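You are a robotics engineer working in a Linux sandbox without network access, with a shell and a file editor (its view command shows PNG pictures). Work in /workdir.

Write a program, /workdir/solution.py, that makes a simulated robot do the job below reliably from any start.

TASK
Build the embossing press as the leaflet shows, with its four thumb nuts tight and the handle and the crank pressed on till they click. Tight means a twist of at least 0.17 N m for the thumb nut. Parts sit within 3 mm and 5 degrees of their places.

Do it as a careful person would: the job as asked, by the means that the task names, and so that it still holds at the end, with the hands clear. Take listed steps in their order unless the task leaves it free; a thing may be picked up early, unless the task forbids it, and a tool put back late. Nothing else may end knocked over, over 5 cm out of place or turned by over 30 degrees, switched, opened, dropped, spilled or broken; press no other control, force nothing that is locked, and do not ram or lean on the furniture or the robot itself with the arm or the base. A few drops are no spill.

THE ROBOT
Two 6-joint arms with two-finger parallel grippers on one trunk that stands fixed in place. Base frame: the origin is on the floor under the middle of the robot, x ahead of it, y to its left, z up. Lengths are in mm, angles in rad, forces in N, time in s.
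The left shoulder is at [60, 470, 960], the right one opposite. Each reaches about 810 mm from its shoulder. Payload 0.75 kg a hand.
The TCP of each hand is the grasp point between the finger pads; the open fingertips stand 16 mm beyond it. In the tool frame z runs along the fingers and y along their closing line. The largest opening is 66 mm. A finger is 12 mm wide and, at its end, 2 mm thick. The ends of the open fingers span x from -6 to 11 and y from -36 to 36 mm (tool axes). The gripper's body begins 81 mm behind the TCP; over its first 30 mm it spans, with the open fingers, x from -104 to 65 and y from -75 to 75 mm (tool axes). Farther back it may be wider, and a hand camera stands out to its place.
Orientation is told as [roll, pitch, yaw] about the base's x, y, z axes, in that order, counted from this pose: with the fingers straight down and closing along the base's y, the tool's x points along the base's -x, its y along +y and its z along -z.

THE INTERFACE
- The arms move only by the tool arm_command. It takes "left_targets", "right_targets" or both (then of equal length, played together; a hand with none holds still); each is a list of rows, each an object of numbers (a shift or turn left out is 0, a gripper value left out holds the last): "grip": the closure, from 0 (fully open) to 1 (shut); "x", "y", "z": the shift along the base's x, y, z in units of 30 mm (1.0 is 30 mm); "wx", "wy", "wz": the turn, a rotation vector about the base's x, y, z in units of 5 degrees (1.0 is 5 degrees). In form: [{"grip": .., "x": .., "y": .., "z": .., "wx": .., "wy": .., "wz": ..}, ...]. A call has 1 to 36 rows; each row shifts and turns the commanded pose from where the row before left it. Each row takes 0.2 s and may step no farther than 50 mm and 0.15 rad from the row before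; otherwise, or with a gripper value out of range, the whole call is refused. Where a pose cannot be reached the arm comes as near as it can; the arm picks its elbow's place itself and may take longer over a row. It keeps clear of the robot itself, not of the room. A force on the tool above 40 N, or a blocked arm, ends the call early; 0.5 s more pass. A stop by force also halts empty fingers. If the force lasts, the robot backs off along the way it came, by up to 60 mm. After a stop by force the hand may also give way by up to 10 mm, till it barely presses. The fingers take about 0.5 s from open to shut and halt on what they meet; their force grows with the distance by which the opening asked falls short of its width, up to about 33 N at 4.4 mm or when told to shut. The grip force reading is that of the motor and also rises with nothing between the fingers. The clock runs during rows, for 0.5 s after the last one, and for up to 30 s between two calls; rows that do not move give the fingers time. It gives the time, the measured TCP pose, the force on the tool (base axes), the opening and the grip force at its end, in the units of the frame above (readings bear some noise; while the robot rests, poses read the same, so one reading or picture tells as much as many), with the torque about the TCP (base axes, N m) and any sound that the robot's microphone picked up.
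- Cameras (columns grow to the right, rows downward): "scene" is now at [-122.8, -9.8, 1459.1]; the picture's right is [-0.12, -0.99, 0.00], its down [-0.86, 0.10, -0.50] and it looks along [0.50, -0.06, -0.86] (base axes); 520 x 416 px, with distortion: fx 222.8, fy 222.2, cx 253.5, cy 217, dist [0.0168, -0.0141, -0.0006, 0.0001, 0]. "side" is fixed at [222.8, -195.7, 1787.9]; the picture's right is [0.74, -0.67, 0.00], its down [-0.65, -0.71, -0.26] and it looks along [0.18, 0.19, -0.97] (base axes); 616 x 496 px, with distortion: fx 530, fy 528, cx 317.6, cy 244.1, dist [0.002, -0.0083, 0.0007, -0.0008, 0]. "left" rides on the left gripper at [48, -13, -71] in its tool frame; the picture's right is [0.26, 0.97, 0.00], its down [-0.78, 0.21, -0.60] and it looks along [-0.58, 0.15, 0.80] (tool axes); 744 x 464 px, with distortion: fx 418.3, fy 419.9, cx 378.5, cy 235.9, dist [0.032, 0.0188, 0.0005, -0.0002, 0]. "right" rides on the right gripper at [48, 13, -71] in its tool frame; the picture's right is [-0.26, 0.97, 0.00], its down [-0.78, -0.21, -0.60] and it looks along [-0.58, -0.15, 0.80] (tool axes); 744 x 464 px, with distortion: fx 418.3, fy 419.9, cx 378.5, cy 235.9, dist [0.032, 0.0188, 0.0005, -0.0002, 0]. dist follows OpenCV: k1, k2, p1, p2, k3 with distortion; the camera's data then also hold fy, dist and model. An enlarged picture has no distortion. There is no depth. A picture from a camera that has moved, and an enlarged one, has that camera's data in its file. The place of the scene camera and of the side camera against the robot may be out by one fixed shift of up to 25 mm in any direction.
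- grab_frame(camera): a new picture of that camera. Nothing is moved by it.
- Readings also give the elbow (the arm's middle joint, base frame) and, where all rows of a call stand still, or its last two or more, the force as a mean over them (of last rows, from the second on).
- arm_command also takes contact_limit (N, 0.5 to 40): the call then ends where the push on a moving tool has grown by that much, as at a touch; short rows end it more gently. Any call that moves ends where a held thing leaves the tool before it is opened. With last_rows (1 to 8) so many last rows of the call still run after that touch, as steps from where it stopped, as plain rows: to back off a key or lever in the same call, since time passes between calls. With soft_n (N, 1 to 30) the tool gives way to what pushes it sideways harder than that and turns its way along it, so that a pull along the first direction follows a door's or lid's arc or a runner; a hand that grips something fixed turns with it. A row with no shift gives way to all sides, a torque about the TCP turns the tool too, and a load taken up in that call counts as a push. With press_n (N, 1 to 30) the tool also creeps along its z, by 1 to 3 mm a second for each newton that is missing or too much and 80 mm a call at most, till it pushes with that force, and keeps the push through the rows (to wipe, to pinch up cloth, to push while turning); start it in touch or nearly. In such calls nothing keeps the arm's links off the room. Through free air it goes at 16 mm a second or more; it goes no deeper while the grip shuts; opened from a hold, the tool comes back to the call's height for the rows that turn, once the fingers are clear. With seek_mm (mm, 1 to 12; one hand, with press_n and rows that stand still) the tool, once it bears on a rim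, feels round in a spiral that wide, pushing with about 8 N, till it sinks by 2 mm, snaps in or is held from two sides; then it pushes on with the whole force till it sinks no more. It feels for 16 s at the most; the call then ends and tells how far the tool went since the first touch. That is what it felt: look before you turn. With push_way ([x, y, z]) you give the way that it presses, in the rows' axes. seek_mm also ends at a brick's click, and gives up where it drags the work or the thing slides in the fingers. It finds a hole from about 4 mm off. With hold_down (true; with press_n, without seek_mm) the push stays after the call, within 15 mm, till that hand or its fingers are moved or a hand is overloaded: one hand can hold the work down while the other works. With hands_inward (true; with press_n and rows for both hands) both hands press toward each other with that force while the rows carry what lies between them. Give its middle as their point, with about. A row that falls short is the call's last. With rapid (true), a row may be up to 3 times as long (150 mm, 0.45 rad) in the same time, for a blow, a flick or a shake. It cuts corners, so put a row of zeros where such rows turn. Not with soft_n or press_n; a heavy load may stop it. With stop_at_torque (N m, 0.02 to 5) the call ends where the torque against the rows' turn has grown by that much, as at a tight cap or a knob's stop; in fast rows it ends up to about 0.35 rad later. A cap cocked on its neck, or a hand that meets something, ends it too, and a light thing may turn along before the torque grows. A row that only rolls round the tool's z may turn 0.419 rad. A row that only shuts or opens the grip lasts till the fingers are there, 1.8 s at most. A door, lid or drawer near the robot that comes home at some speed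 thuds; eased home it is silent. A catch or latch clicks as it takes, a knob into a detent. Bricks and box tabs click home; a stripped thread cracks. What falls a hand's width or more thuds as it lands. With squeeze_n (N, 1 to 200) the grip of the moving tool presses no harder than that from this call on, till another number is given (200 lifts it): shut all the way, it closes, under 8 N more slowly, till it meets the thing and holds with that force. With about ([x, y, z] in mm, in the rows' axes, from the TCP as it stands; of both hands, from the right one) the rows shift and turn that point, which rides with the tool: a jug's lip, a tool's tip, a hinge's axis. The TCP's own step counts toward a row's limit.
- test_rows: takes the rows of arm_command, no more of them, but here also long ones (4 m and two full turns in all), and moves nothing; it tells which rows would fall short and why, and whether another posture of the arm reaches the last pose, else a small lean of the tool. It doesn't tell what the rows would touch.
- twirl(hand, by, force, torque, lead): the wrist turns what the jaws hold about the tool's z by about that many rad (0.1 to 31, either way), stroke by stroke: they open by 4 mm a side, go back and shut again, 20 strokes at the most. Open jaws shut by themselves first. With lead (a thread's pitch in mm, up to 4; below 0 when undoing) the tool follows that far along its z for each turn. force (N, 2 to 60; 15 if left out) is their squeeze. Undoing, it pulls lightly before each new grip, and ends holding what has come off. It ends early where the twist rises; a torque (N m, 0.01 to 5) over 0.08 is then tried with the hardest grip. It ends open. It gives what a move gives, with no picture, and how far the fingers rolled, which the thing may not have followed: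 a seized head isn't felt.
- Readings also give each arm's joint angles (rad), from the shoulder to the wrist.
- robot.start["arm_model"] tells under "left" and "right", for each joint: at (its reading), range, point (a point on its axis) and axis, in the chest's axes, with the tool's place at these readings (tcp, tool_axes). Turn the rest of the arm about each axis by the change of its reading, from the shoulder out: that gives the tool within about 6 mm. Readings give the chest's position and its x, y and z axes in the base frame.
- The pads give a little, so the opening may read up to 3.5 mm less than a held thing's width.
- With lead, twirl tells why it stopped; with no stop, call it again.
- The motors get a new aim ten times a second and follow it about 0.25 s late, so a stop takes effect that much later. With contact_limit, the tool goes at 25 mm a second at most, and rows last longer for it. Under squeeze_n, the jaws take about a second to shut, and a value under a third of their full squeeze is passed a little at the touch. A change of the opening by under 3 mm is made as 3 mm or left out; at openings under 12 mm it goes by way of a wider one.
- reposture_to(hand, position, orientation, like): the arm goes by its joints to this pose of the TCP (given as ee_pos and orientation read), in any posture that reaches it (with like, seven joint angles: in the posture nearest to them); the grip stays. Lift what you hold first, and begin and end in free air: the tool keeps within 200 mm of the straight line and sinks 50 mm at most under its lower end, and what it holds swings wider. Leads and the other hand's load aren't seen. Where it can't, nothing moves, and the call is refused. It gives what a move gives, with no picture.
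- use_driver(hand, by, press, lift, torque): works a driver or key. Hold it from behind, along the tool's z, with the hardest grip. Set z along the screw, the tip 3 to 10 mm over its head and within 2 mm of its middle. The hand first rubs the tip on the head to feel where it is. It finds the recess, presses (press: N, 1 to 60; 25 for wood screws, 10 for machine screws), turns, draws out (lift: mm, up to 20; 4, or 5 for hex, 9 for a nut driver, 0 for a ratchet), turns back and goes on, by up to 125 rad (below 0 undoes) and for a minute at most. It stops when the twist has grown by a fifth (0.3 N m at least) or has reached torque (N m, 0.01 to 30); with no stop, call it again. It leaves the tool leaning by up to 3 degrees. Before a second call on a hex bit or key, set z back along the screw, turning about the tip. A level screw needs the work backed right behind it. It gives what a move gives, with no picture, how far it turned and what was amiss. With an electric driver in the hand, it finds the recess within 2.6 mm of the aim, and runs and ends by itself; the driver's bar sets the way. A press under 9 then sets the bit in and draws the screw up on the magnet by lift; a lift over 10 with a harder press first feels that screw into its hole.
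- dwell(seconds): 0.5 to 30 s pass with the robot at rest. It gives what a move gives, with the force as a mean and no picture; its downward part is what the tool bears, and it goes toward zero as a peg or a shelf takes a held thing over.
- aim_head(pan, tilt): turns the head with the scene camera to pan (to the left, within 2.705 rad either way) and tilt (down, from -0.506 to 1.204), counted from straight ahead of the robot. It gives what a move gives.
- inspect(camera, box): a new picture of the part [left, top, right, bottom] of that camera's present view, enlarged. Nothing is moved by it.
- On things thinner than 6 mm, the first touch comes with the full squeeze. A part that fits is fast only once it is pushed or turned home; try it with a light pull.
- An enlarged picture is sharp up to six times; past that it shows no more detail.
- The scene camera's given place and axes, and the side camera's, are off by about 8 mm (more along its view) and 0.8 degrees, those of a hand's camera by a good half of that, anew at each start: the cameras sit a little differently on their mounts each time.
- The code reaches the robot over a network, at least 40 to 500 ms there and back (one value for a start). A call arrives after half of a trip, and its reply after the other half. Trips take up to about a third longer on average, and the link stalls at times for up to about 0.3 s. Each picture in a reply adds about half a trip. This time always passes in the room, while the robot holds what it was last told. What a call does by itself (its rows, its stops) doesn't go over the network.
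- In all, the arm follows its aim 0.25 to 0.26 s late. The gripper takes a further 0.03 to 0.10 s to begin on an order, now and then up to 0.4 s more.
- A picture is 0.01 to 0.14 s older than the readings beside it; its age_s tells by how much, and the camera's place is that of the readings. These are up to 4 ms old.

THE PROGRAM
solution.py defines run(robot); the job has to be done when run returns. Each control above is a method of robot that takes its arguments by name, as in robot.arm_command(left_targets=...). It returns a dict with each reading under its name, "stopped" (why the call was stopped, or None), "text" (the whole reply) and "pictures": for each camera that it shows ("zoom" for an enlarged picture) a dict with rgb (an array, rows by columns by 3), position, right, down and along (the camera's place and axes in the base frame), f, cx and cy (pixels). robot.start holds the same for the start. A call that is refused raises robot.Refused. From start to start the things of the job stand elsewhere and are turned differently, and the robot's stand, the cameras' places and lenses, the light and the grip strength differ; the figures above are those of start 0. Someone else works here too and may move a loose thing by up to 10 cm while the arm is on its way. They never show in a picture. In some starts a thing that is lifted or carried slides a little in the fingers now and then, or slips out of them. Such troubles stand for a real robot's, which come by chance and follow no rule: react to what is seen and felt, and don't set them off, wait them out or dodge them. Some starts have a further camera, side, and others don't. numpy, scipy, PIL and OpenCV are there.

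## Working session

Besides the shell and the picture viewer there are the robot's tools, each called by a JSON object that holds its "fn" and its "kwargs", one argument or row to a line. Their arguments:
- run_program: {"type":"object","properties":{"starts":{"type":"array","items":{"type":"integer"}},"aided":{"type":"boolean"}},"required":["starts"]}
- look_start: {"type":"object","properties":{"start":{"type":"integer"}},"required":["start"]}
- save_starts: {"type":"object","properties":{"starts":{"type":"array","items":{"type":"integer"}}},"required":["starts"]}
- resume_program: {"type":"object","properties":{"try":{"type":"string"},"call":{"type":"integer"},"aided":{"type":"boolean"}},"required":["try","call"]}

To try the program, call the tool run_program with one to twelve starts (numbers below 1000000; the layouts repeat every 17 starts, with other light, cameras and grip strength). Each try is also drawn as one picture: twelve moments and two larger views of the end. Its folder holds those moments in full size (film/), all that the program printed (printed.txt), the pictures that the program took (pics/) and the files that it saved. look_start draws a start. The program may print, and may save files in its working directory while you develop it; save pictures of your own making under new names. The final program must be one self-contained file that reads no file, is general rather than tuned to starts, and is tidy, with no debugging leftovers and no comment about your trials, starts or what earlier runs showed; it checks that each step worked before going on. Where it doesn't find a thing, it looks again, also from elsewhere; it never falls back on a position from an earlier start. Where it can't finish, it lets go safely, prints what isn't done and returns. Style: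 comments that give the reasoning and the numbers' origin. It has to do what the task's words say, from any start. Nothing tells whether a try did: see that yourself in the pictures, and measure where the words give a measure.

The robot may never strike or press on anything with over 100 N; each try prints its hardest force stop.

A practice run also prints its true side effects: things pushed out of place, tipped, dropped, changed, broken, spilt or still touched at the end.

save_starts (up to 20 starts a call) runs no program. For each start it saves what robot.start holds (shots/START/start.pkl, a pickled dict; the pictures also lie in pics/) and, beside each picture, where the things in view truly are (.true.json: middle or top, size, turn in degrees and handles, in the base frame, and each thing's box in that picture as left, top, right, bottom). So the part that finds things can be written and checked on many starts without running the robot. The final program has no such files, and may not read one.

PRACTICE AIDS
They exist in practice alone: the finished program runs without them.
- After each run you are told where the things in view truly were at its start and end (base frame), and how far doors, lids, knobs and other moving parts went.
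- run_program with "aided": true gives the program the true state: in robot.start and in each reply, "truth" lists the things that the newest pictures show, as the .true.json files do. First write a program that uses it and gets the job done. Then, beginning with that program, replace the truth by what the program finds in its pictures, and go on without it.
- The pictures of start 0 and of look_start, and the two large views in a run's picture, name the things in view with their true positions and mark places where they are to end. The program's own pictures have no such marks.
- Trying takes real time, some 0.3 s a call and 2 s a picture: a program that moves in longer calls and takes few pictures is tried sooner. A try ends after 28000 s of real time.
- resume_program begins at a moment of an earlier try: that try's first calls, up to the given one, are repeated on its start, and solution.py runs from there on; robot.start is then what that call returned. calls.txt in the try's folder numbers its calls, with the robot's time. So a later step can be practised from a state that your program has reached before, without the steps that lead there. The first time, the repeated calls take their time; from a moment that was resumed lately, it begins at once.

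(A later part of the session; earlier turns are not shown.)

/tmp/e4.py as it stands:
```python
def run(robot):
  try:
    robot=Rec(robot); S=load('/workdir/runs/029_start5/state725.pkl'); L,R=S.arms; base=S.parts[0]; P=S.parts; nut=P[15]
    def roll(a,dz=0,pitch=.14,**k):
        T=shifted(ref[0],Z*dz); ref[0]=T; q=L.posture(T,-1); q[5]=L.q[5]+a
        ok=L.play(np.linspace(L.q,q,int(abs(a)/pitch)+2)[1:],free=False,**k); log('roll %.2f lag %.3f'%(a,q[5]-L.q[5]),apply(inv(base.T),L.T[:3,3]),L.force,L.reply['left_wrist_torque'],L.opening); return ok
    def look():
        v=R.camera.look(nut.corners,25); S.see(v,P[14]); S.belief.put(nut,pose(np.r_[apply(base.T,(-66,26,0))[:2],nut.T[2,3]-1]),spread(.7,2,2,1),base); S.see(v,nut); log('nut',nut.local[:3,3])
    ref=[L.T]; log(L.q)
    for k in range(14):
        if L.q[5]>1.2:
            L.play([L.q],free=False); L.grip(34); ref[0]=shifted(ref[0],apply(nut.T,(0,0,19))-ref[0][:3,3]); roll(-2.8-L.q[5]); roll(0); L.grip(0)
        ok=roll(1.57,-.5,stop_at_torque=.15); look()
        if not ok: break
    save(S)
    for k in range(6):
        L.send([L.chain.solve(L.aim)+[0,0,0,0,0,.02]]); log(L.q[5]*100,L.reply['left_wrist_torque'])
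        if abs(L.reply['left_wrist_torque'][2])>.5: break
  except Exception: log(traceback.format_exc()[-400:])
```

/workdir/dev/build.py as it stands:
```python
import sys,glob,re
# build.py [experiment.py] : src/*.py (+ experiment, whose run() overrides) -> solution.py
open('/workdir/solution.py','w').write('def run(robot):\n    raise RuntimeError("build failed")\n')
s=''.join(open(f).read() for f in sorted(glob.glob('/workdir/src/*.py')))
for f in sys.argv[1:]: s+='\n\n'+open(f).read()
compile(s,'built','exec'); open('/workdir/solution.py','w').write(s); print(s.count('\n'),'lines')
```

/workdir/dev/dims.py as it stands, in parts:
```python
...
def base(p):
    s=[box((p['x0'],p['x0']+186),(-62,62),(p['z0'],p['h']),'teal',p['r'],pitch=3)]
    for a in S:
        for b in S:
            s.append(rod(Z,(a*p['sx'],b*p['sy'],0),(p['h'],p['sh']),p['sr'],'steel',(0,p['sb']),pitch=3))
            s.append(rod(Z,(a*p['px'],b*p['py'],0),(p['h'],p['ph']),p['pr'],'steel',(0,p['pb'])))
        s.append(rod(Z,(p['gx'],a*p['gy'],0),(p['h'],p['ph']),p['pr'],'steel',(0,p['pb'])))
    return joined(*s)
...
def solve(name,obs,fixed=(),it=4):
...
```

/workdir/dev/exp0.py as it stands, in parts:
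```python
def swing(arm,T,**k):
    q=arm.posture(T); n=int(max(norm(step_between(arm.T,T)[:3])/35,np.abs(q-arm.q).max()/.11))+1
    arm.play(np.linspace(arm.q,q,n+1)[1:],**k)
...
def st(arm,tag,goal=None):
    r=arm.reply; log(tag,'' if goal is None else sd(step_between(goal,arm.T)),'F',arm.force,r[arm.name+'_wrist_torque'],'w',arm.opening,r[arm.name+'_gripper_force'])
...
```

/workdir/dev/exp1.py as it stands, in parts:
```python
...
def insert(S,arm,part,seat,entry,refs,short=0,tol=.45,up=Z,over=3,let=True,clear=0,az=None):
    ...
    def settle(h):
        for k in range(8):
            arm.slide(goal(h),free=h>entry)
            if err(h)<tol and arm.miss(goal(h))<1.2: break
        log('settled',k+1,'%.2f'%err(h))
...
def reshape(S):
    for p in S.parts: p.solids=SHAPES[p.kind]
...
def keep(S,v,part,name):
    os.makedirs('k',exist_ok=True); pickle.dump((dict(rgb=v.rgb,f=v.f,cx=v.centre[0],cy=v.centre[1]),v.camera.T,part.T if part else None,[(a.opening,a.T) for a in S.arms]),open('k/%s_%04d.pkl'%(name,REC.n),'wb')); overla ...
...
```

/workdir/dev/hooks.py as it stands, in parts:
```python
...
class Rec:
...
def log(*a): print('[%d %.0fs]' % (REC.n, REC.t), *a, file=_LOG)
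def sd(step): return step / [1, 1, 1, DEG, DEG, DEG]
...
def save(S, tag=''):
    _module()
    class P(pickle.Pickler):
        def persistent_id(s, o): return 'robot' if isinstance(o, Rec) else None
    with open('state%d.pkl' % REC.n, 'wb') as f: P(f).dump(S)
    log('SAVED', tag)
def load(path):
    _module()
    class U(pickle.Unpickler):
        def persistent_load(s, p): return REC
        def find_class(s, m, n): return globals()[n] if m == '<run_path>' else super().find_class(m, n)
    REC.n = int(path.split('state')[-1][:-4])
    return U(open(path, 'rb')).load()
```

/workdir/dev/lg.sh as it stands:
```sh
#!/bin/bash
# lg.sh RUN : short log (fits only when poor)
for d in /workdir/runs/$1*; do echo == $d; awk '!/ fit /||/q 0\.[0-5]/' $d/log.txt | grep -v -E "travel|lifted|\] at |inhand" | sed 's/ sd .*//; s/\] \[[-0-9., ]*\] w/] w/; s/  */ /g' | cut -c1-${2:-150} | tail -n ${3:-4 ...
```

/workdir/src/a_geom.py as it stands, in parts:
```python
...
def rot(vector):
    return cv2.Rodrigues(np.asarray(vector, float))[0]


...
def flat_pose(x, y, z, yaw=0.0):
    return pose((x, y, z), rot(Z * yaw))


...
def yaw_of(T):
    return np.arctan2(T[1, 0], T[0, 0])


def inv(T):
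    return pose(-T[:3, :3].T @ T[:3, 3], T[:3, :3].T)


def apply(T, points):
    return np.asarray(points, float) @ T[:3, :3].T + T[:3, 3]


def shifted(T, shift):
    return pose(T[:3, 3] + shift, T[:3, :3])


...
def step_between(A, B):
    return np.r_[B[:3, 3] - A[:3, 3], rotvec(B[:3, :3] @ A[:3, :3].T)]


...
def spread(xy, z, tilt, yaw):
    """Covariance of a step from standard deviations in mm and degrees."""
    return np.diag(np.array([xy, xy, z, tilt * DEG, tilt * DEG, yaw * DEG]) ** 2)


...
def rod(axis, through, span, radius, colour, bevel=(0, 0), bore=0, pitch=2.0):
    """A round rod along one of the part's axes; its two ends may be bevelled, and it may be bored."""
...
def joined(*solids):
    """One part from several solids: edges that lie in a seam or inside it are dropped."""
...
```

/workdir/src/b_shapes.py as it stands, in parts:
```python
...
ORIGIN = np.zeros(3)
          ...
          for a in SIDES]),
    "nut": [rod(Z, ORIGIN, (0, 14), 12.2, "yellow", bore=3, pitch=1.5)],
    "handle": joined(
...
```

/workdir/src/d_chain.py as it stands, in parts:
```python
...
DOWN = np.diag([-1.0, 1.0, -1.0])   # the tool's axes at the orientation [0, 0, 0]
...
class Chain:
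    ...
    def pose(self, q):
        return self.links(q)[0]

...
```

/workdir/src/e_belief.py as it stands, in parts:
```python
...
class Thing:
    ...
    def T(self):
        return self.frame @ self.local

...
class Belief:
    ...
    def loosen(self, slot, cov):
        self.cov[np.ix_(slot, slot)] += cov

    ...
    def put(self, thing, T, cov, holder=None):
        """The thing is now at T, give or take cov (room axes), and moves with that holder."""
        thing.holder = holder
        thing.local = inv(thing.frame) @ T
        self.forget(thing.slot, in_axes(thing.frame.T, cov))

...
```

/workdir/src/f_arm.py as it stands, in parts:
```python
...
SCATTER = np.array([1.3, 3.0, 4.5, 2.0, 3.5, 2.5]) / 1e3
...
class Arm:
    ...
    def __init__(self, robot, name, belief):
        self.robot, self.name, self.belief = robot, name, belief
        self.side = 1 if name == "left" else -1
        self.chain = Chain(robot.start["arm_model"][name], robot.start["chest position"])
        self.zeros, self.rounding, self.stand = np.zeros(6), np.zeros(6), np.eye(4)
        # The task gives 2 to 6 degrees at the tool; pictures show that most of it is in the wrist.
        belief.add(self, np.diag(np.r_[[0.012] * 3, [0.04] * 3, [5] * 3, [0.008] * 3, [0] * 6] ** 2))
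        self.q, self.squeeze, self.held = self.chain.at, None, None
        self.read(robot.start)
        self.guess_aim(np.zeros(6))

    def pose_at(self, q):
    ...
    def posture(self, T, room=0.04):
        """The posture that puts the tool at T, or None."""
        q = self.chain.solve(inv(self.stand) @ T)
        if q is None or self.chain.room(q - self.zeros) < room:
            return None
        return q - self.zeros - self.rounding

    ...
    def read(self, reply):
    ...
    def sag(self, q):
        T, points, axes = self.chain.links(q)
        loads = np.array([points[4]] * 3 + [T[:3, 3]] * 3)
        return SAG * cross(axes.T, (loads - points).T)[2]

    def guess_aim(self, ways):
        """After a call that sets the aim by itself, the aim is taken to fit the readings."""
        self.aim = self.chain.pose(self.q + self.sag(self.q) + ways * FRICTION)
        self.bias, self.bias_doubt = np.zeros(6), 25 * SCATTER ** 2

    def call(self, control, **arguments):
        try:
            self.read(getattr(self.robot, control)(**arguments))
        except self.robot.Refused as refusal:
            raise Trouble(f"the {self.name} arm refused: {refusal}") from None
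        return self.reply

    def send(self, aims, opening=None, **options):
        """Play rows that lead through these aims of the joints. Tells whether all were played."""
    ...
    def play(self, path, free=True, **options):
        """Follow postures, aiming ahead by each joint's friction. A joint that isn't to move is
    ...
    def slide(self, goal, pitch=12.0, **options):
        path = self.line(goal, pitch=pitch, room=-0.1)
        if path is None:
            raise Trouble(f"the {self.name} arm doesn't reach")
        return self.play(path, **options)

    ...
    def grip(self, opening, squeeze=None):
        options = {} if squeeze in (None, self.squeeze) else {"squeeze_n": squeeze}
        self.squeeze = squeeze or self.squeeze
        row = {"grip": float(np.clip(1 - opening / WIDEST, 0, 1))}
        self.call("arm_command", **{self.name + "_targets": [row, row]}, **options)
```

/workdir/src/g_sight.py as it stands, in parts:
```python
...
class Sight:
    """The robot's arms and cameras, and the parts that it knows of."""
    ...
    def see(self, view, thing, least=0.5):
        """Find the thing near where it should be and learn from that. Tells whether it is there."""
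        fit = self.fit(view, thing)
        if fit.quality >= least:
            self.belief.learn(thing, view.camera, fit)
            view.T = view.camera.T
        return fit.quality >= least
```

View /workdir/v/m.jpg

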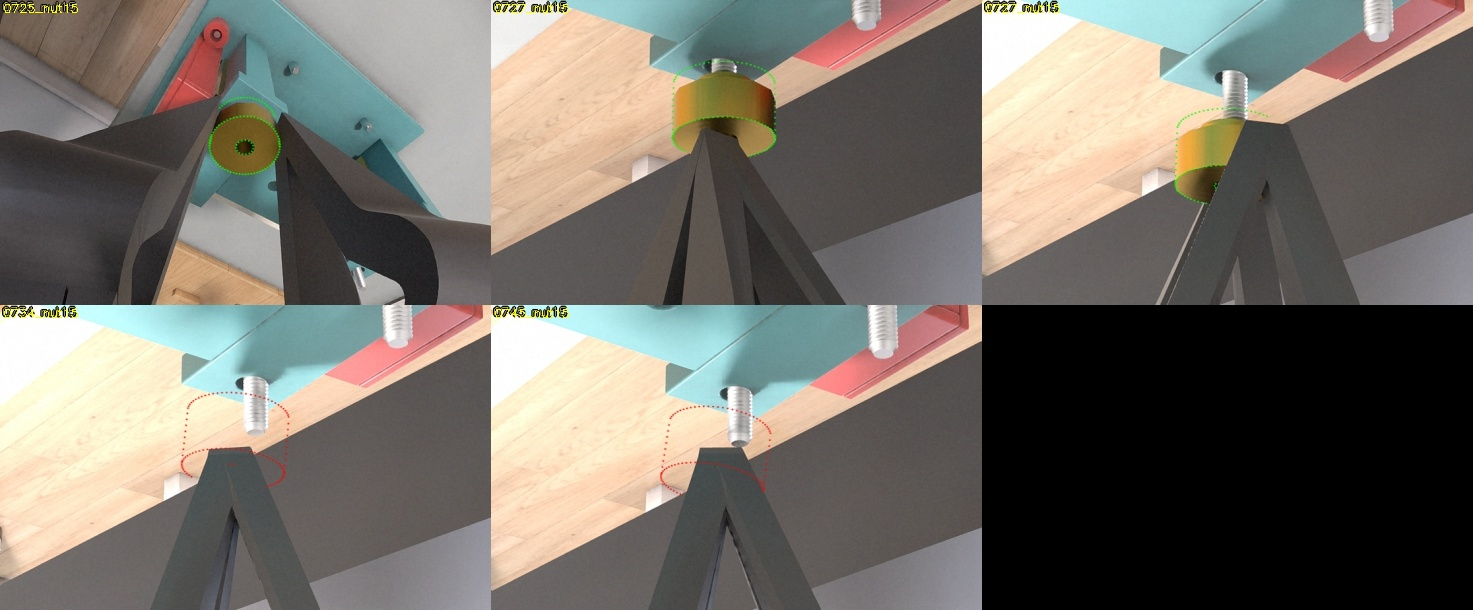

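```bash
cd /workdir && python - <<'E'
s=open('src/b_shapes.py').read()
s=s.replace('"nut": [rod(Z, ORIGIN, (0, 14), 12.2, "yellow", bore=3, pitch=1.5)],','"nut": joined(rod(Z, ORIGIN, (4, 14), 12.2, "yellow", bore=3.3, pitch=1.5), rod(Z, ORIGIN, (0, 4), 6, "yellow")),')
open('src/b_shapes.py','w').write(s)
s=open('/tmp/e4.py').read()
s=s.replace("    ref=[L.T]; log(L.q)\n","""    reshape(S); T=L.T
    for d in (4,8,11): L.slide(shifted(T,-Z*d),pitch=2,free=False); st(L,'down',T)
    v=R.camera.look(nut.corners,10); S.see(v,nut); keep(S,v,nut,'nut'); log(apply(inv(base.T),nut.T[:3,3]))
    ref=[L.T]; log(L.q)
""")
open('/tmp/e4.py','w').write(s)
E
python dev/build.py dev/hooks.py dev/exp0.py dev/exp1.py /tmp/e4.py
```

```text
1318 lines
```

{"fn": "resume_program", "kwargs": {
  "try": "029_start5",
  "call": 725,
  "aided": true
}}

```text
start 5: the program ran to its end; ended at 1004 s after 12 calls; force stops 0; side effects: press nut0 is still touched; picture: runs/031_start5/film.png
truly, at the start (base frame, mm): press base middle [394.0, -17.0, 795.0], turned -8.0 degrees; side frame middle [550.0, 349.0, 782.0], turned -91.0 degrees; side frame middle [549.0, 291.0, 782.0], turned -91.0 degrees; bronze bearing block middle [464.0, 352.0, 760.0], turned -91.0 degrees; bronze bearing block middle [462.0, 290.0, 760.0], turned -91.0 degrees; bronze bearing block middle [451.0, 225.0, 760.0], turned -146.0 degrees; bronze bearing block middle [465.0, 93.0, 754.0], turned -102.0 degrees; pressure pad middle [394.0, 343.0, 751.0], turned -162.0 degrees; pressure pad middle [397.0, 292.0, 751.0], turned -91.0 degrees; plain steel roller middle [579.0, -353.0, 762.0], turned -1.0 degrees; ribbed brass roller middle [523.0, -343.0, 762.0], turned -1.0 degrees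; feed plate middle [350.0, -284.0, 766.0], turned -91.0 degrees; feed plate middle [308.0, -407.0, 764.0], turned 57.0 degrees; gear guard middle [547.0, 227.0, 784.0], turned -91.0 degrees; top bridge middle [443.0, -346.0, 759.0], turned -91.0 degrees; thumb nut middle [336.0, 355.0, 753.0], turned -91.0 degrees
truly, at the end (base frame, mm): press base middle [353.0, -21.0, 795.0], turned 4.0 degrees; side frame middle [429.0, -14.0, 792.0], turned -176.0 degrees; side frame middle [297.0, -24.0, 792.0], turned 4.0 degrees; bronze bearing block middle [298.0, -24.0, 804.0], turned 4.0 degrees; bronze bearing block middle [429.0, -14.0, 776.0], turned -175.0 degrees; bronze bearing block middle [298.0, -24.0, 776.0], turned -176.0 degrees; pressure pad middle [297.0, -24.0, 823.0], turned 4.0 degrees; plain steel roller middle [369.0, -18.0, 784.0], turned 94.0 degrees; ribbed brass roller middle [360.0, -19.0, 812.0], turned 94.0 degrees; feed plate middle [365.0, -59.0, 776.0], turned -176.0 degrees; feed plate middle [307.0, -407.0, 764.0], turned 57.0 degrees; gear guard middle [275.0, -27.0, 794.0], turned 4.0 degrees; top bridge middle [363.0, -19.0, 833.0], turned 4.0 degrees; thumb nut middle [295.0, 1.0, 850.0], turned -121.0 degrees; thumb nut middle [333.0, 294.0, 753.0], turned -91.0 degrees; thumb nut middle [331.0, 232.0, 753.0], turned -91.0 degrees
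```

```bash
cd /workdir && dev/lg.sh 031 230 60
```

```text
== /workdir/runs/031_start5
[726 994s] down [-0.2 0.1 -2.4 -0. -0. 0. ] F [-0.8 0.1 1.2] w 22.4 31.2
[727 996s] down [-0.2 0.1 -5.9 -0.1 -0.1 0. ] F [ 0.6 -1.3 1.6] w 22.4 30.9
[728 997s] down [-0.1 0. -6. -0.1 -0.1 0.1] F [-1.4 2.4 7.1] w 22.4 31.3
[729 997s] [-66.4 26.2 102.4]
[729 997s] [ 1.1 0.7 1.2 -0. 1.3 -0.1]
[730 998s] ! arm_command stopped in row 3 (left hand): the torque grew by the amount asked; the commanded pose is now the measured one stopped in row 3 (left hand): the torque grew by the amount asked; the commanded pose is now th
[730 998s] roll 1.57 lag 1.416 [-67.9 28.7 120.7] [ 0.1 0.1 -2.2] [-0.03, 0.14, 0.03] 22.1
[731 998s] nut [-65.9 25.9 102.8]
[731 998s] SAVED 
[732 1000s] 9.817637720042661 [0.04, 0.07, -0.01]
[733 1001s] 11.480511993276062 [0.13, 0.04, 0.0]
[734 1001s] 14.656510042463115 [-0.09, 0.03, 0.04]
[735 1002s] 15.952301973468867 [-0.08, -0.09, -0.03]
[736 1003s] 18.429231556686666 [0.16, 0.07, -0.01]
[737 1004s] 20.411866494148015 [0.02, 0.04, 0.04]
```

```bash
cd /workdir && cat > /tmp/e4.py <<'E'
def run(robot):
  try:
    robot=Rec(robot); S=load('/workdir/runs/031_start5/state731.pkl'); L,R=S.arms; base=S.parts[0]; P=S.parts; nut=P[15]
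    def roll(a,pitch=.14,**k):
        T=pose(apply(base.T,(-66,26,nut.local[2,3]+19.5)),rot(Z*yaw_of(L.T@pose(axes=DOWN)))@DOWN); q=L.posture(T,-1); q[5]=L.q[5]+a
        path=np.tile(q,(int(abs(a)/pitch)+1,1)); path[:,5]=np.linspace(L.q[5],q[5],len(path)+1)[1:]
        ok=L.play(path,free=False,**k); log('roll %.2f lag %.3f'%(a,q[5]-L.q[5]),apply(inv(base.T),L.T[:3,3]),L.force,L.reply['left_wrist_torque'],L.opening); return ok and q[5]-L.q[5]<.05
    def look():
        v=R.camera.look(nut.corners,25); S.belief.put(nut,pose(np.r_[apply(base.T,(-66,26,0))[:2],nut.T[2,3]]),spread(.3,1,.5,1),base); S.see(v,nut); log('nut',nut.local[:3,3])
    look(); L.grip(0,15)
    for k in range(30):
        if L.q[5]>1.2:
            L.play([L.q],free=False); L.grip(34); roll(-2.8-L.q[5]); look(); L.grip(0)
        ok=roll(2.8 if nut.local[2,3]>98.8 else 1.4,stop_at_torque=.4)
        if not ok: break
    look(); save(S)
    for k in range(6):
        L.send([L.chain.solve(L.aim)+[0,0,0,0,0,.02]]); log(L.q[5]*100,L.reply['left_wrist_torque'])
        if abs(L.reply['left_wrist_torque'][2])>.5: break
    robot.grab_frame(camera='right')
  except Exception: log(traceback.format_exc()[-400:])
E
python dev/build.py dev/hooks.py dev/exp0.py dev/exp1.py /tmp/e4.py
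```

```text
1317 lines
```

{"fn": "resume_program", "kwargs": {
  "try": "031_start5",
  "call": 731,
  "aided": true
}}

```text
start 5: the program ran to its end; ended at 1355 s after 130 calls; force stops 0; side effects: none; picture: runs/032_start5/film.png
truly, at the start (base frame, mm): press base middle [394.0, -17.0, 795.0], turned -8.0 degrees; side frame middle [550.0, 349.0, 782.0], turned -91.0 degrees; side frame middle [549.0, 291.0, 782.0], turned -91.0 degrees; bronze bearing block middle [464.0, 352.0, 760.0], turned -91.0 degrees; bronze bearing block middle [462.0, 290.0, 760.0], turned -91.0 degrees; bronze bearing block middle [451.0, 225.0, 760.0], turned -146.0 degrees; bronze bearing block middle [465.0, 93.0, 754.0], turned -102.0 degrees; pressure pad middle [394.0, 343.0, 751.0], turned -162.0 degrees; pressure pad middle [397.0, 292.0, 751.0], turned -91.0 degrees; plain steel roller middle [579.0, -353.0, 762.0], turned -1.0 degrees; ribbed brass roller middle [523.0, -343.0, 762.0], turned -1.0 degrees; feed plate middle [350.0, -284.0, 766.0], turned -91.0 degrees; feed plate middle [308.0, -407.0, 764.0], turned 57.0 degrees; gear guard middle [547.0, 227.0, 784.0], turned -91.0 degrees; top bridge middle [443.0, -346.0, 759.0], turned -91.0 degrees; thumb nut middle [336.0, 355.0, 753.0], turned -91.0 degrees
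truly, at the end (base frame, mm): press base middle [353.0, -22.0, 795.0], turned 5.0 degrees; side frame middle [428.0, -15.0, 792.0], turned -175.0 degrees; side frame middle [297.0, -27.0, 792.0], turned 5.0 degrees; bronze bearing block middle [297.0, -27.0, 804.0], turned 5.0 degrees; bronze bearing block middle [428.0, -15.0, 776.0], turned -174.0 degrees; bronze bearing block middle [297.0, -27.0, 776.0], turned -175.0 degrees; pressure pad middle [296.0, -27.0, 823.0], turned 5.0 degrees; plain steel roller middle [369.0, -20.0, 784.0], turned 95.0 degrees; ribbed brass roller middle [359.0, -21.0, 812.0], turned 95.0 degrees; feed plate middle [365.0, -61.0, 776.0], turned -175.0 degrees; feed plate middle [307.0, -407.0, 764.0], turned 57.0 degrees; gear guard middle [274.0, -30.0, 794.0], turned 5.0 degrees; top bridge middle [363.0, -21.0, 833.0], turned 5.0 degrees; thumb nut middle [325.0, -20.0, 844.0], turned 86.0 degrees; thumb nut middle [333.0, 294.0, 753.0], turned -91.0 degrees; thumb nut middle [331.0, 232.0, 753.0], turned -91.0 degrees
```

```bash
cd /workdir && dev/lg.sh 032 130 60
```

```text
== /workdir/runs/032_start5
[773 1117s] roll 2.80 lag 0.033 [-61. 25. 122.6] [ 2.7 -3.6 -1. ] [-0.04, 0.01, 0.01] 0.0
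[774 1122s] roll 2.80 lag 0.007 [-63.1 22.8 134.1] [-2.1 3.7 -0.1] [0.0, -0.07, -0.03] 0.0
[778 1133s] roll -5.53 lag 0.020 [-61.3 22.8 135.3] [-2.3 4.8 0.6] [-0.12, -0.01, 0.03] 33.9
[779 1133s] fit r nut q 0.30 n 139 d [ 0.3 -0.1 -4.9 0.2 0.3 -0. ]
[779 1133s] nut [-66.2 26. 102.7]
[781 1140s] roll 2.80 lag 0.033 [-61.9 24.1 122.6] [ 4.3 -6.9 -0.9] [0.09, 0.07, -0.05] 0.0
[782 1145s] roll 2.80 lag 0.004 [-63.7 22.3 134.1] [-2.7 4.8 -1. ] [-0.08, -0.06, -0.01] 0.0
[786 1156s] roll -5.54 lag 0.018 [-62.1 23.5 134.6] [-0.9 3.1 0.5] [0.06, 0.06, 0.04] 33.9
[787 1156s] fit r nut q 0.32 n 139 d [ 0.3 -0. -5. 0.2 0.3 -0. ]
[787 1156s] nut [-66.2 26. 102.7]
[789 1163s] roll 2.80 lag 0.028 [-61.4 24. 123.2] [ 3.3 -6.9 -0.5] [0.03, 0.06, 0.02] 0.0
[790 1168s] roll 2.80 lag 0.002 [-63.3 23.1 134.1] [-2.3 5.6 -0.4] [-0.08, -0.06, -0.07] 0.0
[794 1179s] roll -5.55 lag 0.015 [-61.8 23.7 134.8] [-1. 3.9 0.1] [0.05, 0.04, 0.02] 33.9
[795 1179s] fit r nut q 0.32 n 139 d [ 0.4 0.1 -5.1 0. 0.3 -0. ]
[795 1179s] nut [-66.2 26. 102.7]
[797 1186s] roll 2.80 lag 0.026 [-62. 24.2 122. ] [ 2.4 -4.3 -1.7] [-0.03, 0.04, 0.04] 0.0
[798 1191s] roll 2.80 lag 0.004 [-64.8 23. 134.9] [-3.4 6.3 0.2] [-0.06, -0.07, 0.01] 0.0
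[802 1202s] roll -5.55 lag 0.019 [-61.4 23.7 135.1] [-2.3 4.2 -0.9] [-0.05, 0.02, 0.01] 33.9
[803 1202s] fit r nut q 0.31 n 139 d [ 0.3 -0.1 -5.1 0.1 0.2 -0. ]
[803 1202s] nut [-66.2 26. 102.7]
[805 1210s] roll 2.80 lag 0.033 [-61.6 24.1 122.1] [ 3.2 -4.1 -1.1] [-0.05, -0.02, 0.0] 0.0
[806 1214s] roll 2.80 lag 0.004 [-63.5 23. 134.1] [-1.4 3.3 -0.1] [0.04, 0.01, 0.01] 0.0
[810 1226s] roll -5.53 lag 0.017 [-61.2 23.5 135.3] [-2.5 3.8 -0.2] [0.03, 0.06, 0.01] 33.9
[811 1226s] fit r nut q 0.34 n 139 d [ 0.4 0.3 0.2 -0.2 0.4 -0. ]
[811 1226s] nut [-66.2 26. 102.7]
[813 1233s] roll 2.80 lag 0.033 [-61.3 23.8 122.1] [ 3. -8. -1.] [0.07, 0.09, 0.0] 0.0
[814 1238s] roll 2.80 lag 0.001 [-63.5 22.5 135. ] [-3.3 6. -0.3] [-0.09, -0.09, -0.01] 0.0
[818 1249s] roll -5.55 lag 0.013 [-61.5 24.5 134.7] [-1.4 3.6 0.6] [0.03, 0.04, 0.0] 33.9
[819 1249s] fit r nut q 0.30 n 139 d [ 0.5 0.4 -1.1 -0.3 0.1 -0. ]
[819 1249s] nut [-66.2 26. 102.7]
[821 1256s] roll 2.80 lag 0.031 [-61.8 24.9 121.9] [ 1.3 -2.8 -2.3] [0.0, 0.04, -0.02] 0.0
[822 1261s] roll 2.80 lag 0.001 [-62.9 23.2 134.6] [-3.4 6.4 -0.3] [-0.08, -0.07, -0.04] 0.0
[826 1272s] roll -5.55 lag 0.015 [-62. 23.7 134.9] [-1. 4.5 1. ] [0.03, 0.08, 0.05] 33.9
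[827 1272s] fit r nut q 0.34 n 141 d [-1. -0.6 4.9 0.2 -0.6 0.1]
[827 1272s] nut [-66.2 26. 102.7]
[829 1280s] roll 2.80 lag 0.036 [-61.5 23.4 122.5] [ 3. -6.4 -2.1] [0.0, 0.0, -0.02] 0.0
[830 1284s] roll 2.80 lag 0.001 [-64.2 23.3 134.3] [-2.5 3.9 1.1] [0.02, -0.02, 0.0] 0.0
[834 1295s] roll -5.55 lag 0.011 [-62. 23.8 134.6] [-1.2 3.6 1. ] [0.04, 0.05, 0.02] 33.9
[835 1295s] fit r nut q 0.28 n 139 d [ 0.5 0.3 -0.9 -0.1 0.3 -0. ]
[835 1295s] nut [-66.2 26. 102.7]
[837 1303s] roll 2.80 lag 0.033 [-61.1 23.8 121.9] [ 2.6 -4.6 -0.5] [-0.07, -0.01, 0.04] 0.0
[838 1307s] roll 2.80 lag -0.005 [-62.6 23.1 134.4] [-2.8 6.4 0.4] [-0.06, -0.1, 0.01] 0.0
[842 1319s] roll -5.56 lag 0.010 [-61.9 22.9 134. ] [ 0.1 0.8 -0.1] [0.07, 0.05, -0.02] 33.9
[843 1319s] fit r nut q 0.33 n 141 d [-0.9 -0.5 4.8 0.2 -0.6 0. ]
[843 1319s] nut [-66.2 26. 102.7]
[845 1326s] roll 2.80 lag 0.031 [-61. 23.4 122.6] [ 4. -7.7 -2.1] [0.11, 0.06, 0.0] 0.0
[846 1330s] roll 2.80 lag -0.008 [-64.2 23. 134.3] [-2.3 6.3 -0.2] [-0.04, 0.0, 0.01] 0.0
[850 1342s] roll -5.56 lag 0.004 [-62.4 23.1 134.2] [-0.5 1.9 0.8] [0.02, 0.07, 0.01] 33.9
[851 1342s] fit r nut q 0.37 n 141 d [-0.5 -0.1 5.1 0.1 -0.4 0. ]
[851 1342s] nut [-66.2 26. 102.7]
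[853 1349s] roll 2.80 lag 0.027 [-61.3 23.9 122.3] [ 3. -6.6 0.4] [0.03, 0.05, 0.06] 0.0
[854 1349s] fit r nut q 0.36 n 105 d [ 0.5 0.3 0. -0.3 0.3 -0. ]
[854 1349s] nut [-66.2 26. 102.7]
[854 1349s] SAVED 
[855 1350s] -1.229799476456426 [0.05, 0.09, 0.01]
[856 1351s] 0.15485126023721726 [-0.11, -0.07, -0.01]
[857 1352s] 2.9441246993497225 [0.06, 0.12, -0.02]
[858 1353s] 4.272926647648014 [0.0, -0.04, -0.03]
[859 1354s] 6.6584527993020375 [0.08, -0.03, 0.0]
[860 1354s] 8.54634480000488 [-0.09, -0.01, 0.0]
```

```bash
cd /workdir && dev/lg.sh 032 150 200 | head -16
```

```text
== /workdir/runs/032_start5
[732 0s] nut [-66. 26.1 102.7]
[734 1004s] roll 2.80 lag 0.022 [-63.2 23.4 134.6] [-2.1 4.4 -0.6] [-0.06, 0.0, 0.0] 22.4
[738 1016s] roll -5.64 lag 0.028 [-61.6 23.4 134.5] [-1.4 2.3 0.7] [0.03, 0.05, 0.01] 34.6
[739 1016s] fit r nut q 0.31 n 139 d [ 0.5 0.2 -4.6 -0. 0.5 -0. ]
[739 1016s] nut [-66.2 26. 102.7]
[741 1023s] roll 2.80 lag 0.033 [-60.5 24.4 123.5] [ 4.1 -7.5 -0.9] [0.04, 0.07, 0.04] 0.0
[742 1028s] roll 2.80 lag 0.018 [-63.7 23. 134.4] [-2.6 4.4 -1.2] [-0.08, -0.06, 0.02] 0.0
[746 1040s] roll -5.51 lag 0.032 [-61.5 24.1 134.2] [-2.9 5.8 0.2] [-0.05, -0.01, -0.01] 33.9
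[747 1040s] fit r nut q 0.37 n 139 d [ 0.3 -0. -4.5 0.1 0.1 -0. ]
[747 1040s] nut [-66.2 26. 102.7]
[749 1046s] roll 2.80 lag 0.033 [-60.6 24.5 122.7] [ 3.3 -7.3 -1.6] [0.03, 0.08, -0.01] 0.0
[750 1051s] roll 2.80 lag 0.015 [-64.1 22.5 134.8] [-3.9 6.6 -1.2] [-0.03, -0.01, 0.05] 0.0
[754 1063s] roll -5.51 lag 0.023 [-61.5 23.6 134.4] [-2.1 4.5 0.6] [0.02, 0.02, 0.01] 33.9
[755 1063s] fit r nut q 0.35 n 139 d [ 0.4 0. -4.5 0.1 0.4 -0. ]
[755 1063s] nut [-66.2 26. 102.7]
```

```bash
cd /workdir
cat > /tmp/e4.py <<'E'
def run(robot):
  try:
    robot=Rec(robot); S=Sight(robot); L,R=S.arms
    def test(tag):
        swing(L,pose((295,0,900),DOWN)); L.settle(pose((295,0,900),DOWN),.7); q=L.q.copy(); T0=L.T
        for a in (1.5,2.9,0,-1.5,-2.9,0):
            path=np.tile(q,(int(abs(a-L.q[5])/.14)+1,1)); path[:,5]=np.linspace(L.q[5],a,len(path)+1)[1:]
            L.send([p+L.sag(p)+L.bias for p in path]); log(tag,a,L.T[:3,3]-T0[:3,3],(L.T[:2,2]-T0[:2,2])*1e3,(L.q-path[-1])*1e3)
        log('bias',L.bias*1e3)
    def sync():
        r=L.call('reposture_to',hand='left',position=[300,200,1000],orientation=[0,0,0]); L.aim=pose((300,200,1000),DOWN); L.bias*=0; L.bias_doubt=9*SCATTER**2; log('sync',sd(step_between(L.aim,L.T)))
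    test('a'); sync(); test('b'); rng=np.random.default_rng(0)
    for k in range(40): swing(L,pose((350,200,1020)+rng.normal(size=3)*30,rot(rng.normal(size=3)*[.2,.2,.7])@DOWN))
    test('c')
    log(robot.test_rows(left_targets=[dict(x=30)])['text'][:700])
  except Exception: log(traceback.format_exc()[-400:])
E
python dev/build.py dev/hooks.py dev/exp0.py dev/exp1.py /tmp/e4.py
```

```text
1312 lines
```

{"fn": "run_program", "kwargs": {
  "starts": [5]
}}

```text
start 5: the program ran to its end; ended at 126 s after 91 calls; force stops 0; side effects: none; picture: runs/033_start5/film.png
truly, at the start (base frame, mm): press base middle [394.0, -17.0, 795.0], turned -8.0 degrees; side frame middle [550.0, 349.0, 782.0], turned -91.0 degrees; side frame middle [549.0, 291.0, 782.0], turned -91.0 degrees; bronze bearing block middle [464.0, 352.0, 760.0], turned -91.0 degrees; bronze bearing block middle [462.0, 290.0, 760.0], turned -91.0 degrees; bronze bearing block middle [451.0, 225.0, 760.0], turned -146.0 degrees; bronze bearing block middle [465.0, 93.0, 754.0], turned -102.0 degrees; pressure pad middle [394.0, 343.0, 751.0], turned -162.0 degrees; pressure pad middle [397.0, 292.0, 751.0], turned -91.0 degrees; plain steel roller middle [579.0, -353.0, 762.0], turned -1.0 degrees; ribbed brass roller middle [523.0, -343.0, 762.0], turned -1.0 degrees; feed plate middle [350.0, -284.0, 766.0], turned -91.0 degrees; feed plate middle [308.0, -407.0, 764.0], turned 57.0 degrees; gear guard middle [547.0, 227.0, 784.0], turned -91.0 degrees; top bridge middle [443.0, -346.0, 759.0], turned -91.0 degrees; thumb nut middle [336.0, 355.0, 753.0], turned -91.0 degrees
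truly, at the end (base frame, mm): press base middle [394.0, -17.0, 795.0], turned -8.0 degrees; side frame middle [550.0, 349.0, 782.0], turned -91.0 degrees; side frame middle [549.0, 291.0, 782.0], turned -91.0 degrees; bronze bearing block middle [464.0, 352.0, 760.0], turned -91.0 degrees; bronze bearing block middle [462.0, 290.0, 760.0], turned -91.0 degrees; bronze bearing block middle [451.0, 225.0, 760.0], turned -146.0 degrees; bronze bearing block middle [465.0, 93.0, 754.0], turned -102.0 degrees; pressure pad middle [394.0, 343.0, 751.0], turned -162.0 degrees; pressure pad middle [397.0, 292.0, 751.0], turned -91.0 degrees; plain steel roller middle [579.0, -353.0, 762.0], turned -1.0 degrees; ribbed brass roller middle [523.0, -343.0, 762.0], turned -1.0 degrees; feed plate middle [350.0, -284.0, 766.0], turned -91.0 degrees; feed plate middle [308.0, -407.0, 764.0], turned 57.0 degrees; gear guard middle [547.0, 227.0, 784.0], turned -91.0 degrees; top bridge middle [443.0, -346.0, 759.0], turned -91.0 degrees; thumb nut middle [336.0, 355.0, 753.0], turned -91.0 degrees
```

```bash
cd /workdir && dev/lg.sh 033 330 60
```

```text
== /workdir/runs/033_start5
[7 20s] a 1.5 [110.6 65.6 90.2] [ 97.1 -49.9] [-231.4 156.9 -568.9 5. 306.7 -87.8]
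[8 23s] a 2.9 [110.1 66.6 89.9] [ 62.3 -10.9] [-228.2 308.8 -864.7 -6.7 501.8 -493.6]
[9 28s] a 0 [108.4 64.2 88.9] [ 27. -115.9] [-262.9 178.1 -601.8 106.1 337.8 -502.7]
[10 30s] a -1.5 [107.9 65.6 87.6] [-14.1 -92.4] [-265.8 321.8 -878.7 116.3 517.5 199.7]
[11 31s] a -2.9 [108.2 67.2 76.9] [-33.6 -68.6] [-265.4 326.6 -851.7 106.8 515.8 1329.1]
[12 36s] a 0 [107.3 68.4 82.5] [ 85.6 -44.9] [-233.1 121.4 -479. 8. 264.9 1321.6]
[12 36s] bias [ 80. 80. -60.5 -9.3 -80. 80. ]
[13 38s] sync [ 1.1 0.3 -8.6 1.2 1. 0.5]
[20 50s] b 1.5 [-17.1 17.2 9.4] [-30.7 33.6] [ 8.6 -59.8 68.4 10. 35.6 -131.8]
[21 52s] ! arm_command stopped in row 9 (left hand): the arm was blocked (hand on the other arm); the commanded pose is now the measured one stopped in row 9 (left hand): the arm was blocked (hand on the other arm); the commanded pose is now the measured one
[21 52s] b 2.9 [-56.2 -4.3 11.2] [-40.5 22.8] [ 95.6 -61.5 65.1 28. 33.6 -814.8]
[22 53s] b 0 [-33.6 -30.4 -1.8] [ -6.6 -11.6] [ 83.4 36.7 -56.3 11.7 11.4 1945.1]
[23 56s] ! arm_command stopped in row 10 (left hand): the arm was blocked (hand on the other arm); the commanded pose is now the measured one stopped in row 10 (left hand): the arm was blocked (hand on the other arm); the commanded pose is now the measured one
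[23 56s] b -1.5 [-58.9 -50.9 1.8] [ 15. -35.2] [ 149.6 43.4 -79.7 -0.4 -3.1 4313.9]
[25 58s] b -2.9 [-59.1 -50.6 1.8] [ 13.6 -34.4] [ 149.4 43. -79.1 0.6 -2.1 5701.4]
[26 58s] b 0 [-59.4 -50.3 1.7] [ 14. -32.6] [ 150.1 42.8 -78.3 -0.4 -1. 2781.3]
[26 58s] bias [ 80. 80. -80. 11.2 13. -12.6]
[85 117s] c 1.5 [-25.6 -0.9 -0.3] [ 23.1 -40.4] [ 55.7 -55.4 92.4 -8. -89.6 1551.4]
[86 118s] c 2.9 [-26.1 -0.4 -0.2] [ 20.5 -45.4] [ 54.6 -60. 100. -3.2 -96.3 149.9]
[87 121s] ! arm_command stopped in row 16 (left hand): the arm was blocked (hand on the other arm); the commanded pose is now the measured one stopped in row 16 (left hand): the arm was blocked (hand on the other arm); the commanded pose is now the measured one
[87 121s] c 0 [ 0.5 13.3 4.8] [-102.4 155.8] [ -26.5 86.6 -148.6 31.8 250.5 1476.3]
[88 124s] c -1.5 [ 72.1 33.1 -10.8] [12.8 96.7] [-141.4 68.6 -79.8 -61.5 107.2 2314.3]
[89 124s] ! arm_command stopped in row 1 (left hand): the arm was blocked (hand on the other arm); the commanded pose is now the measured one stopped in row 1 (left hand): the arm was blocked (hand on the other arm); the commanded pose is now the measured one
[89 124s] c -2.9 [ 72.7 33.6 -11.1] [12.8 96.6] [-142.9 68.3 -78.2 -61.5 106. 3713.7]
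[90 126s] ! arm_command stopped in row 6 (left hand): the arm was blocked (hand on the other arm); the commanded pose is now the measured one stopped in row 6 (left hand): the arm was blocked (hand on the other arm); the commanded pose is now the measured one
[90 126s] c 0 [ 94.4 41.6 -11.5] [32. 86.3] [-184.2 69.3 -80. -76.3 90.6 547.5]
[90 126s] bias [-80. 80. -80. -80. 80. -80.]
[91 126s] left hand would fall short: row 1 (row 1: the arm would meet the other arm; short by 825.0 mm and 0.0 rad; no clear posture reaches the last pose from here)
```

```bash
cd /workdir && sed -i "s/    test('a'); sync()/    swing(R,pose((300,-400,1080),DOWN)); test('a'); sync()/" /tmp/e4.py && python dev/build.py dev/hooks.py dev/exp0.py dev/exp1.py /tmp/e4.py
```

```text
1312 lines
```

{"fn": "run_program", "kwargs": {
  "starts": [5]
}}

```text
start 5: the program ran to its end; ended at 182 s after 79 calls; force stops 0; side effects: none; picture: runs/034_start5/film.png
truly, at the start (base frame, mm): press base middle [394.0, -17.0, 795.0], turned -8.0 degrees; side frame middle [550.0, 349.0, 782.0], turned -91.0 degrees; side frame middle [549.0, 291.0, 782.0], turned -91.0 degrees; bronze bearing block middle [464.0, 352.0, 760.0], turned -91.0 degrees; bronze bearing block middle [462.0, 290.0, 760.0], turned -91.0 degrees; bronze bearing block middle [451.0, 225.0, 760.0], turned -146.0 degrees; bronze bearing block middle [465.0, 93.0, 754.0], turned -102.0 degrees; pressure pad middle [394.0, 343.0, 751.0], turned -162.0 degrees; pressure pad middle [397.0, 292.0, 751.0], turned -91.0 degrees; plain steel roller middle [579.0, -353.0, 762.0], turned -1.0 degrees; ribbed brass roller middle [523.0, -343.0, 762.0], turned -1.0 degrees; feed plate middle [350.0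, -284.0, 766.0], turned -91.0 degrees; feed plate middle [308.0, -407.0, 764.0], turned 57.0 degrees; gear guard middle [547.0, 227.0, 784.0], turned -91.0 degrees; top bridge middle [443.0, -346.0, 759.0], turned -91.0 degrees; thumb nut middle [336.0, 355.0, 753.0], turned -91.0 degrees
truly, at the end (base frame, mm): press base middle [394.0, -17.0, 795.0], turned -8.0 degrees; side frame middle [550.0, 349.0, 782.0], turned -91.0 degrees; side frame middle [549.0, 291.0, 782.0], turned -91.0 degrees; bronze bearing block middle [464.0, 352.0, 760.0], turned -91.0 degrees; bronze bearing block middle [462.0, 290.0, 760.0], turned -91.0 degrees; bronze bearing block middle [451.0, 225.0, 760.0], turned -146.0 degrees; bronze bearing block middle [465.0, 93.0, 754.0], turned -102.0 degrees; pressure pad middle [394.0, 343.0, 751.0], turned -162.0 degrees; pressure pad middle [397.0, 292.0, 751.0], turned -91.0 degrees; plain steel roller middle [579.0, -353.0, 762.0], turned -1.0 degrees; ribbed brass roller middle [523.0, -343.0, 762.0], turned -1.0 degrees; feed plate middle [350.0, -284.0, 766.0], turned -91.0 degrees; feed plate middle [308.0, -407.0, 764.0], turned 57.0 degrees; gear guard middle [547.0, 227.0, 784.0], turned -91.0 degrees; top bridge middle [443.0, -346.0, 759.0], turned -91.0 degrees; thumb nut middle [336.0, 355.0, 753.0], turned -91.0 degrees
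```

```bash
cd /workdir && dev/lg.sh 034 230 60
```

```text
== /workdir/runs/034_start5
[8 11s] a 1.5 [ 0.2 -0.8 -0.7] [ 3.5 -5.7] [ 0.5 -1.7 5.5 -0.5 -10.7 -3.7]
[9 14s] a 2.9 [-0.3 -0.4 -3.2] [ 0.9 -6.3] [ 0.2 -1.9 14.3 1.6 -19.6 -8.5]
[10 19s] a 0 [ 0.8 1. -0.4] [6.8 3.9] [ 1. -1.3 3.6 -8.8 -1.6 11.4]
[11 22s] a -1.5 [ 0.6 -0.1 -2. ] [ 9.5 -0.9] [ 2.6 -1.1 8.9 -9.8 -13.2 11.2]
[12 24s] a -2.9 [-1.6 1. -3.6] [0. 0.3] [ 2.2 -3.8 19.1 -1. -16.3 7.8]
[13 29s] a 0 [-1. 1.1 -0.8] [2.5 3.8] [ 2.4 -3. 8.1 -4.7 -2.4 -2. ]
[13 29s] bias [ 1. -11.8 6.2 -2. -3.2 1.3]
[14 31s] sync [ 1. -2.2 -8.5 0.9 0.7 -0.4]
[21 38s] b 1.5 [ 0.9 0.9 -2.4] [3.7 1.6] [-0.8 -0. 8.2 -4. -8.7 3.1]
[22 41s] b 2.9 [-0.6 1.1 -2.7] [0.6 6.3] [ 1.5 0.9 7.6 -3.9 -4.3 -0.6]
[23 46s] b 0 [-1.1 0.5 -1.1] [-1.8 3.6] [ 1.6 0.6 2.7 -0.7 1.1 1.9]
[24 48s] b -1.5 [-1.2 0.8 -1.8] [-2.6 4.3] [ 1.6 0.3 5.6 -1.2 -1.3 5. ]
[25 51s] b -2.9 [-1.2 0.9 -1.7] [-2.5 4.4] [ 1.4 -0.5 6.8 -0.6 -2.3 8.5]
[26 56s] b 0 [-1.2 0.9 -1.7] [-0.5 5.4] [ 2.2 0.3 5.3 -2.8 -0.2 1.9]
[26 56s] bias [ 1.1 -0.1 7. -1.4 -3. 3.7]
[73 163s] c 1.5 [-0.4 -0.4 -0. ] [-0.9 -0.8] [ 0.6 0.3 -0.5 1.2 -0.4 -8.5]
[74 166s] c 2.9 [-0.3 -1.7 -0. ] [ 0.4 -8.7] [ 0.7 -1.5 2.7 3.2 -10.3 -8.7]
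[75 171s] c 0 [ 0.7 -0.4 1.9] [ 3.8 -0.6] [ 0.5 -0.5 -5.6 -4. 4.2 10.6]
[76 174s] c -1.5 [ 1. -1.2 1.2] [ 4.3 -4.7] [ 0.4 0. -4.1 -3.4 -2.4 4.3]
[77 177s] c -2.9 [-0.1 -1. 0.4] [-1. -3.7] [ 0.3 0.1 -1.5 1.7 -2.7 5.9]
[78 182s] c 0 [ 0.2 -1.2 2. ] [ 2. -3.8] [ 0.9 -0.2 -6.4 -0.8 2.7 -5.7]
[78 182s] bias [-0.2 0.3 -0.1 -0.2 -2.8 2.5]
[79 182s] left hand would fall short: row 1 (row 1: the arm is stretched; short by 778.0 mm and 0.0 rad; no clear posture reaches the last pose from here)
```

```bash
cd /workdir
python - <<'E'
s=open('src/f_arm.py').read()
a=s.index('    def guess_aim'); b=s.index('    def call(')
s=s[:a]+'''    def align(self):
        """Rows count from the commanded pose, which no reading tells; a move by the joints sets it anew."""
        aim = self.chain.pose(self.q + self.sag(self.q))
        position, angles = aim[:3, 3].round(1), Rotation.from_matrix(aim[:3, :3] @ DOWN).as_euler("xyz").round(3)
        self.call("reposture_to", hand=self.name, position=position.tolist(), orientation=angles.tolist(),
                  like=self.reply[self.name + "_joint angles"])
        self.aim = pose(position, Rotation.from_euler("xyz", angles).as_matrix() @ DOWN)
        self.bias, self.bias_doubt, self.aligned = np.zeros(6), 4 * SCATTER ** 2, True

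'''+s[b:]
s=s.replace("        self.guess_aim(np.zeros(6))\n","        self.align()\n")
open('src/f_arm.py','w').write(s)
E
cat > /tmp/e4.py <<'E'
def run(robot):
  try:
    robot=Rec(robot); S=load('/workdir/runs/029_start5/state725.pkl'); L,R=S.arms; base=S.parts[0]; P=S.parts; nut=P[15]; reshape(S)
    L.slide(shifted(L.T,Z*15)); T=L.T; L.align(); log('aligned',sd(step_between(T,L.T)))
    a=yaw_of(nut.T)-yaw_of(base.T); seat=lambda:base.T@flat_pose(-66,26,102.7,a); S.belief.loosen(nut.slot,spread(.5,1,1,1))
    insert(S,L,nut,seat,7.3,[base,P[14]],let=False,az=-.9,over=2); save(S,'nut on stud'); S.belief.put(nut,nut.T,spread(.3,.3,.5,.5),base)
    def roll(a,pitch=.14,dz=0,**k):
        T=pose(apply(base.T,(-66,26,nut.local[2,3]+19.5+dz)),DOWN); q=L.posture(T,-1); q[5]=L.q[5]+a
        path=np.tile(q,(int(abs(a)/pitch)+1,1)); path[:,5]=np.linspace(L.q[5],q[5],len(path)+1)[1:]
        ok=L.play(path,free=False,**k); log('roll %.2f lag %.3f'%(a,q[5]-L.q[5]),apply(inv(base.T),L.T[:3,3]),L.force,L.reply['left_wrist_torque'],L.opening); return ok and q[5]-L.q[5]<.04 and L.opening>15
    def look():
        v=R.camera.look(nut.corners,25); S.belief.put(nut,pose(np.r_[apply(base.T,(-66,26,0))[:2],nut.T[2,3]]),spread(.3,1,.5,1),base); S.see(v,nut); log('nut',nut.local[:3,3])
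    L.grip(0,15)
    for k in range(24):
        if L.q[5]>1.6:
            L.play([L.q],free=False); L.grip(34); roll(-2.8-L.q[5]); look(); L.grip(0)
        ok=roll(min(2.9-L.q[5],2.8 if nut.local[2,3]>98.8 else 1.4),dz=-2)
        if not ok or abs(L.reply['left_wrist_torque'][2])>.13: break
    look(); save(S)
    for k in range(6):
        L.send([L.chain.solve(L.aim)+[0,0,0,0,0,.02]]); log(L.q[5]*100,L.reply['left_wrist_torque'])
        if abs(L.reply['left_wrist_torque'][2])>.5: break
    robot.grab_frame(camera='right')
  except Exception: log(traceback.format_exc()[-400:])
E
python dev/build.py dev/hooks.py dev/exp0.py dev/exp1.py /tmp/e4.py
```

```text
1324 lines
```

{"fn": "resume_program", "kwargs": {
  "try": "029_start5",
  "call": 725,
  "aided": true
}}

```text
start 5: the program ran to its end; ended at 1018 s after 27 calls; force stops 0; side effects: press nut0 is still touched; picture: runs/035_start5/film.png
truly, at the start (base frame, mm): press base middle [394.0, -17.0, 795.0], turned -8.0 degrees; side frame middle [550.0, 349.0, 782.0], turned -91.0 degrees; side frame middle [549.0, 291.0, 782.0], turned -91.0 degrees; bronze bearing block middle [464.0, 352.0, 760.0], turned -91.0 degrees; bronze bearing block middle [462.0, 290.0, 760.0], turned -91.0 degrees; bronze bearing block middle [451.0, 225.0, 760.0], turned -146.0 degrees; bronze bearing block middle [465.0, 93.0, 754.0], turned -102.0 degrees; pressure pad middle [394.0, 343.0, 751.0], turned -162.0 degrees; pressure pad middle [397.0, 292.0, 751.0], turned -91.0 degrees; plain steel roller middle [579.0, -353.0, 762.0], turned -1.0 degrees; ribbed brass roller middle [523.0, -343.0, 762.0], turned -1.0 degrees; feed plate middle [350.0, -284.0, 766.0], turned -91.0 degrees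; feed plate middle [308.0, -407.0, 764.0], turned 57.0 degrees; gear guard middle [547.0, 227.0, 784.0], turned -91.0 degrees; top bridge middle [443.0, -346.0, 759.0], turned -91.0 degrees; thumb nut middle [336.0, 355.0, 753.0], turned -91.0 degrees
truly, at the end (base frame, mm): press base middle [350.0, -16.0, 795.0], turned 1.0 degrees; side frame middle [426.0, -14.0, 792.0], turned -179.0 degrees; side frame middle [294.0, -16.0, 792.0], turned 1.0 degrees; bronze bearing block middle [295.0, -15.0, 804.0], turned 1.0 degrees; bronze bearing block middle [426.0, -13.0, 804.0], turned -179.0 degrees; bronze bearing block middle [426.0, -14.0, 776.0], turned -179.0 degrees; bronze bearing block middle [295.0, -16.0, 776.0], turned -179.0 degrees; pressure pad middle [294.0, -16.0, 823.0], turned 1.0 degrees; pressure pad middle [426.0, -14.0, 823.0], turned -179.0 degrees; plain steel roller middle [366.0, -14.0, 784.0], turned 91.0 degrees; ribbed brass roller middle [357.0, -14.0, 812.0], turned 91.0 degrees; feed plate middle [360.0, -55.0, 776.0], turned -179.0 degrees; feed plate middle [307.0, -407.0, 764.0], turned 57.0 degrees; gear guard middle [272.0, -17.0, 794.0], turned 1.0 degrees; top bridge middle [360.0, -15.0, 833.0], turned 1.0 degrees; thumb nut middle [293.0, 10.0, 849.0], turned -148.0 degrees
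```

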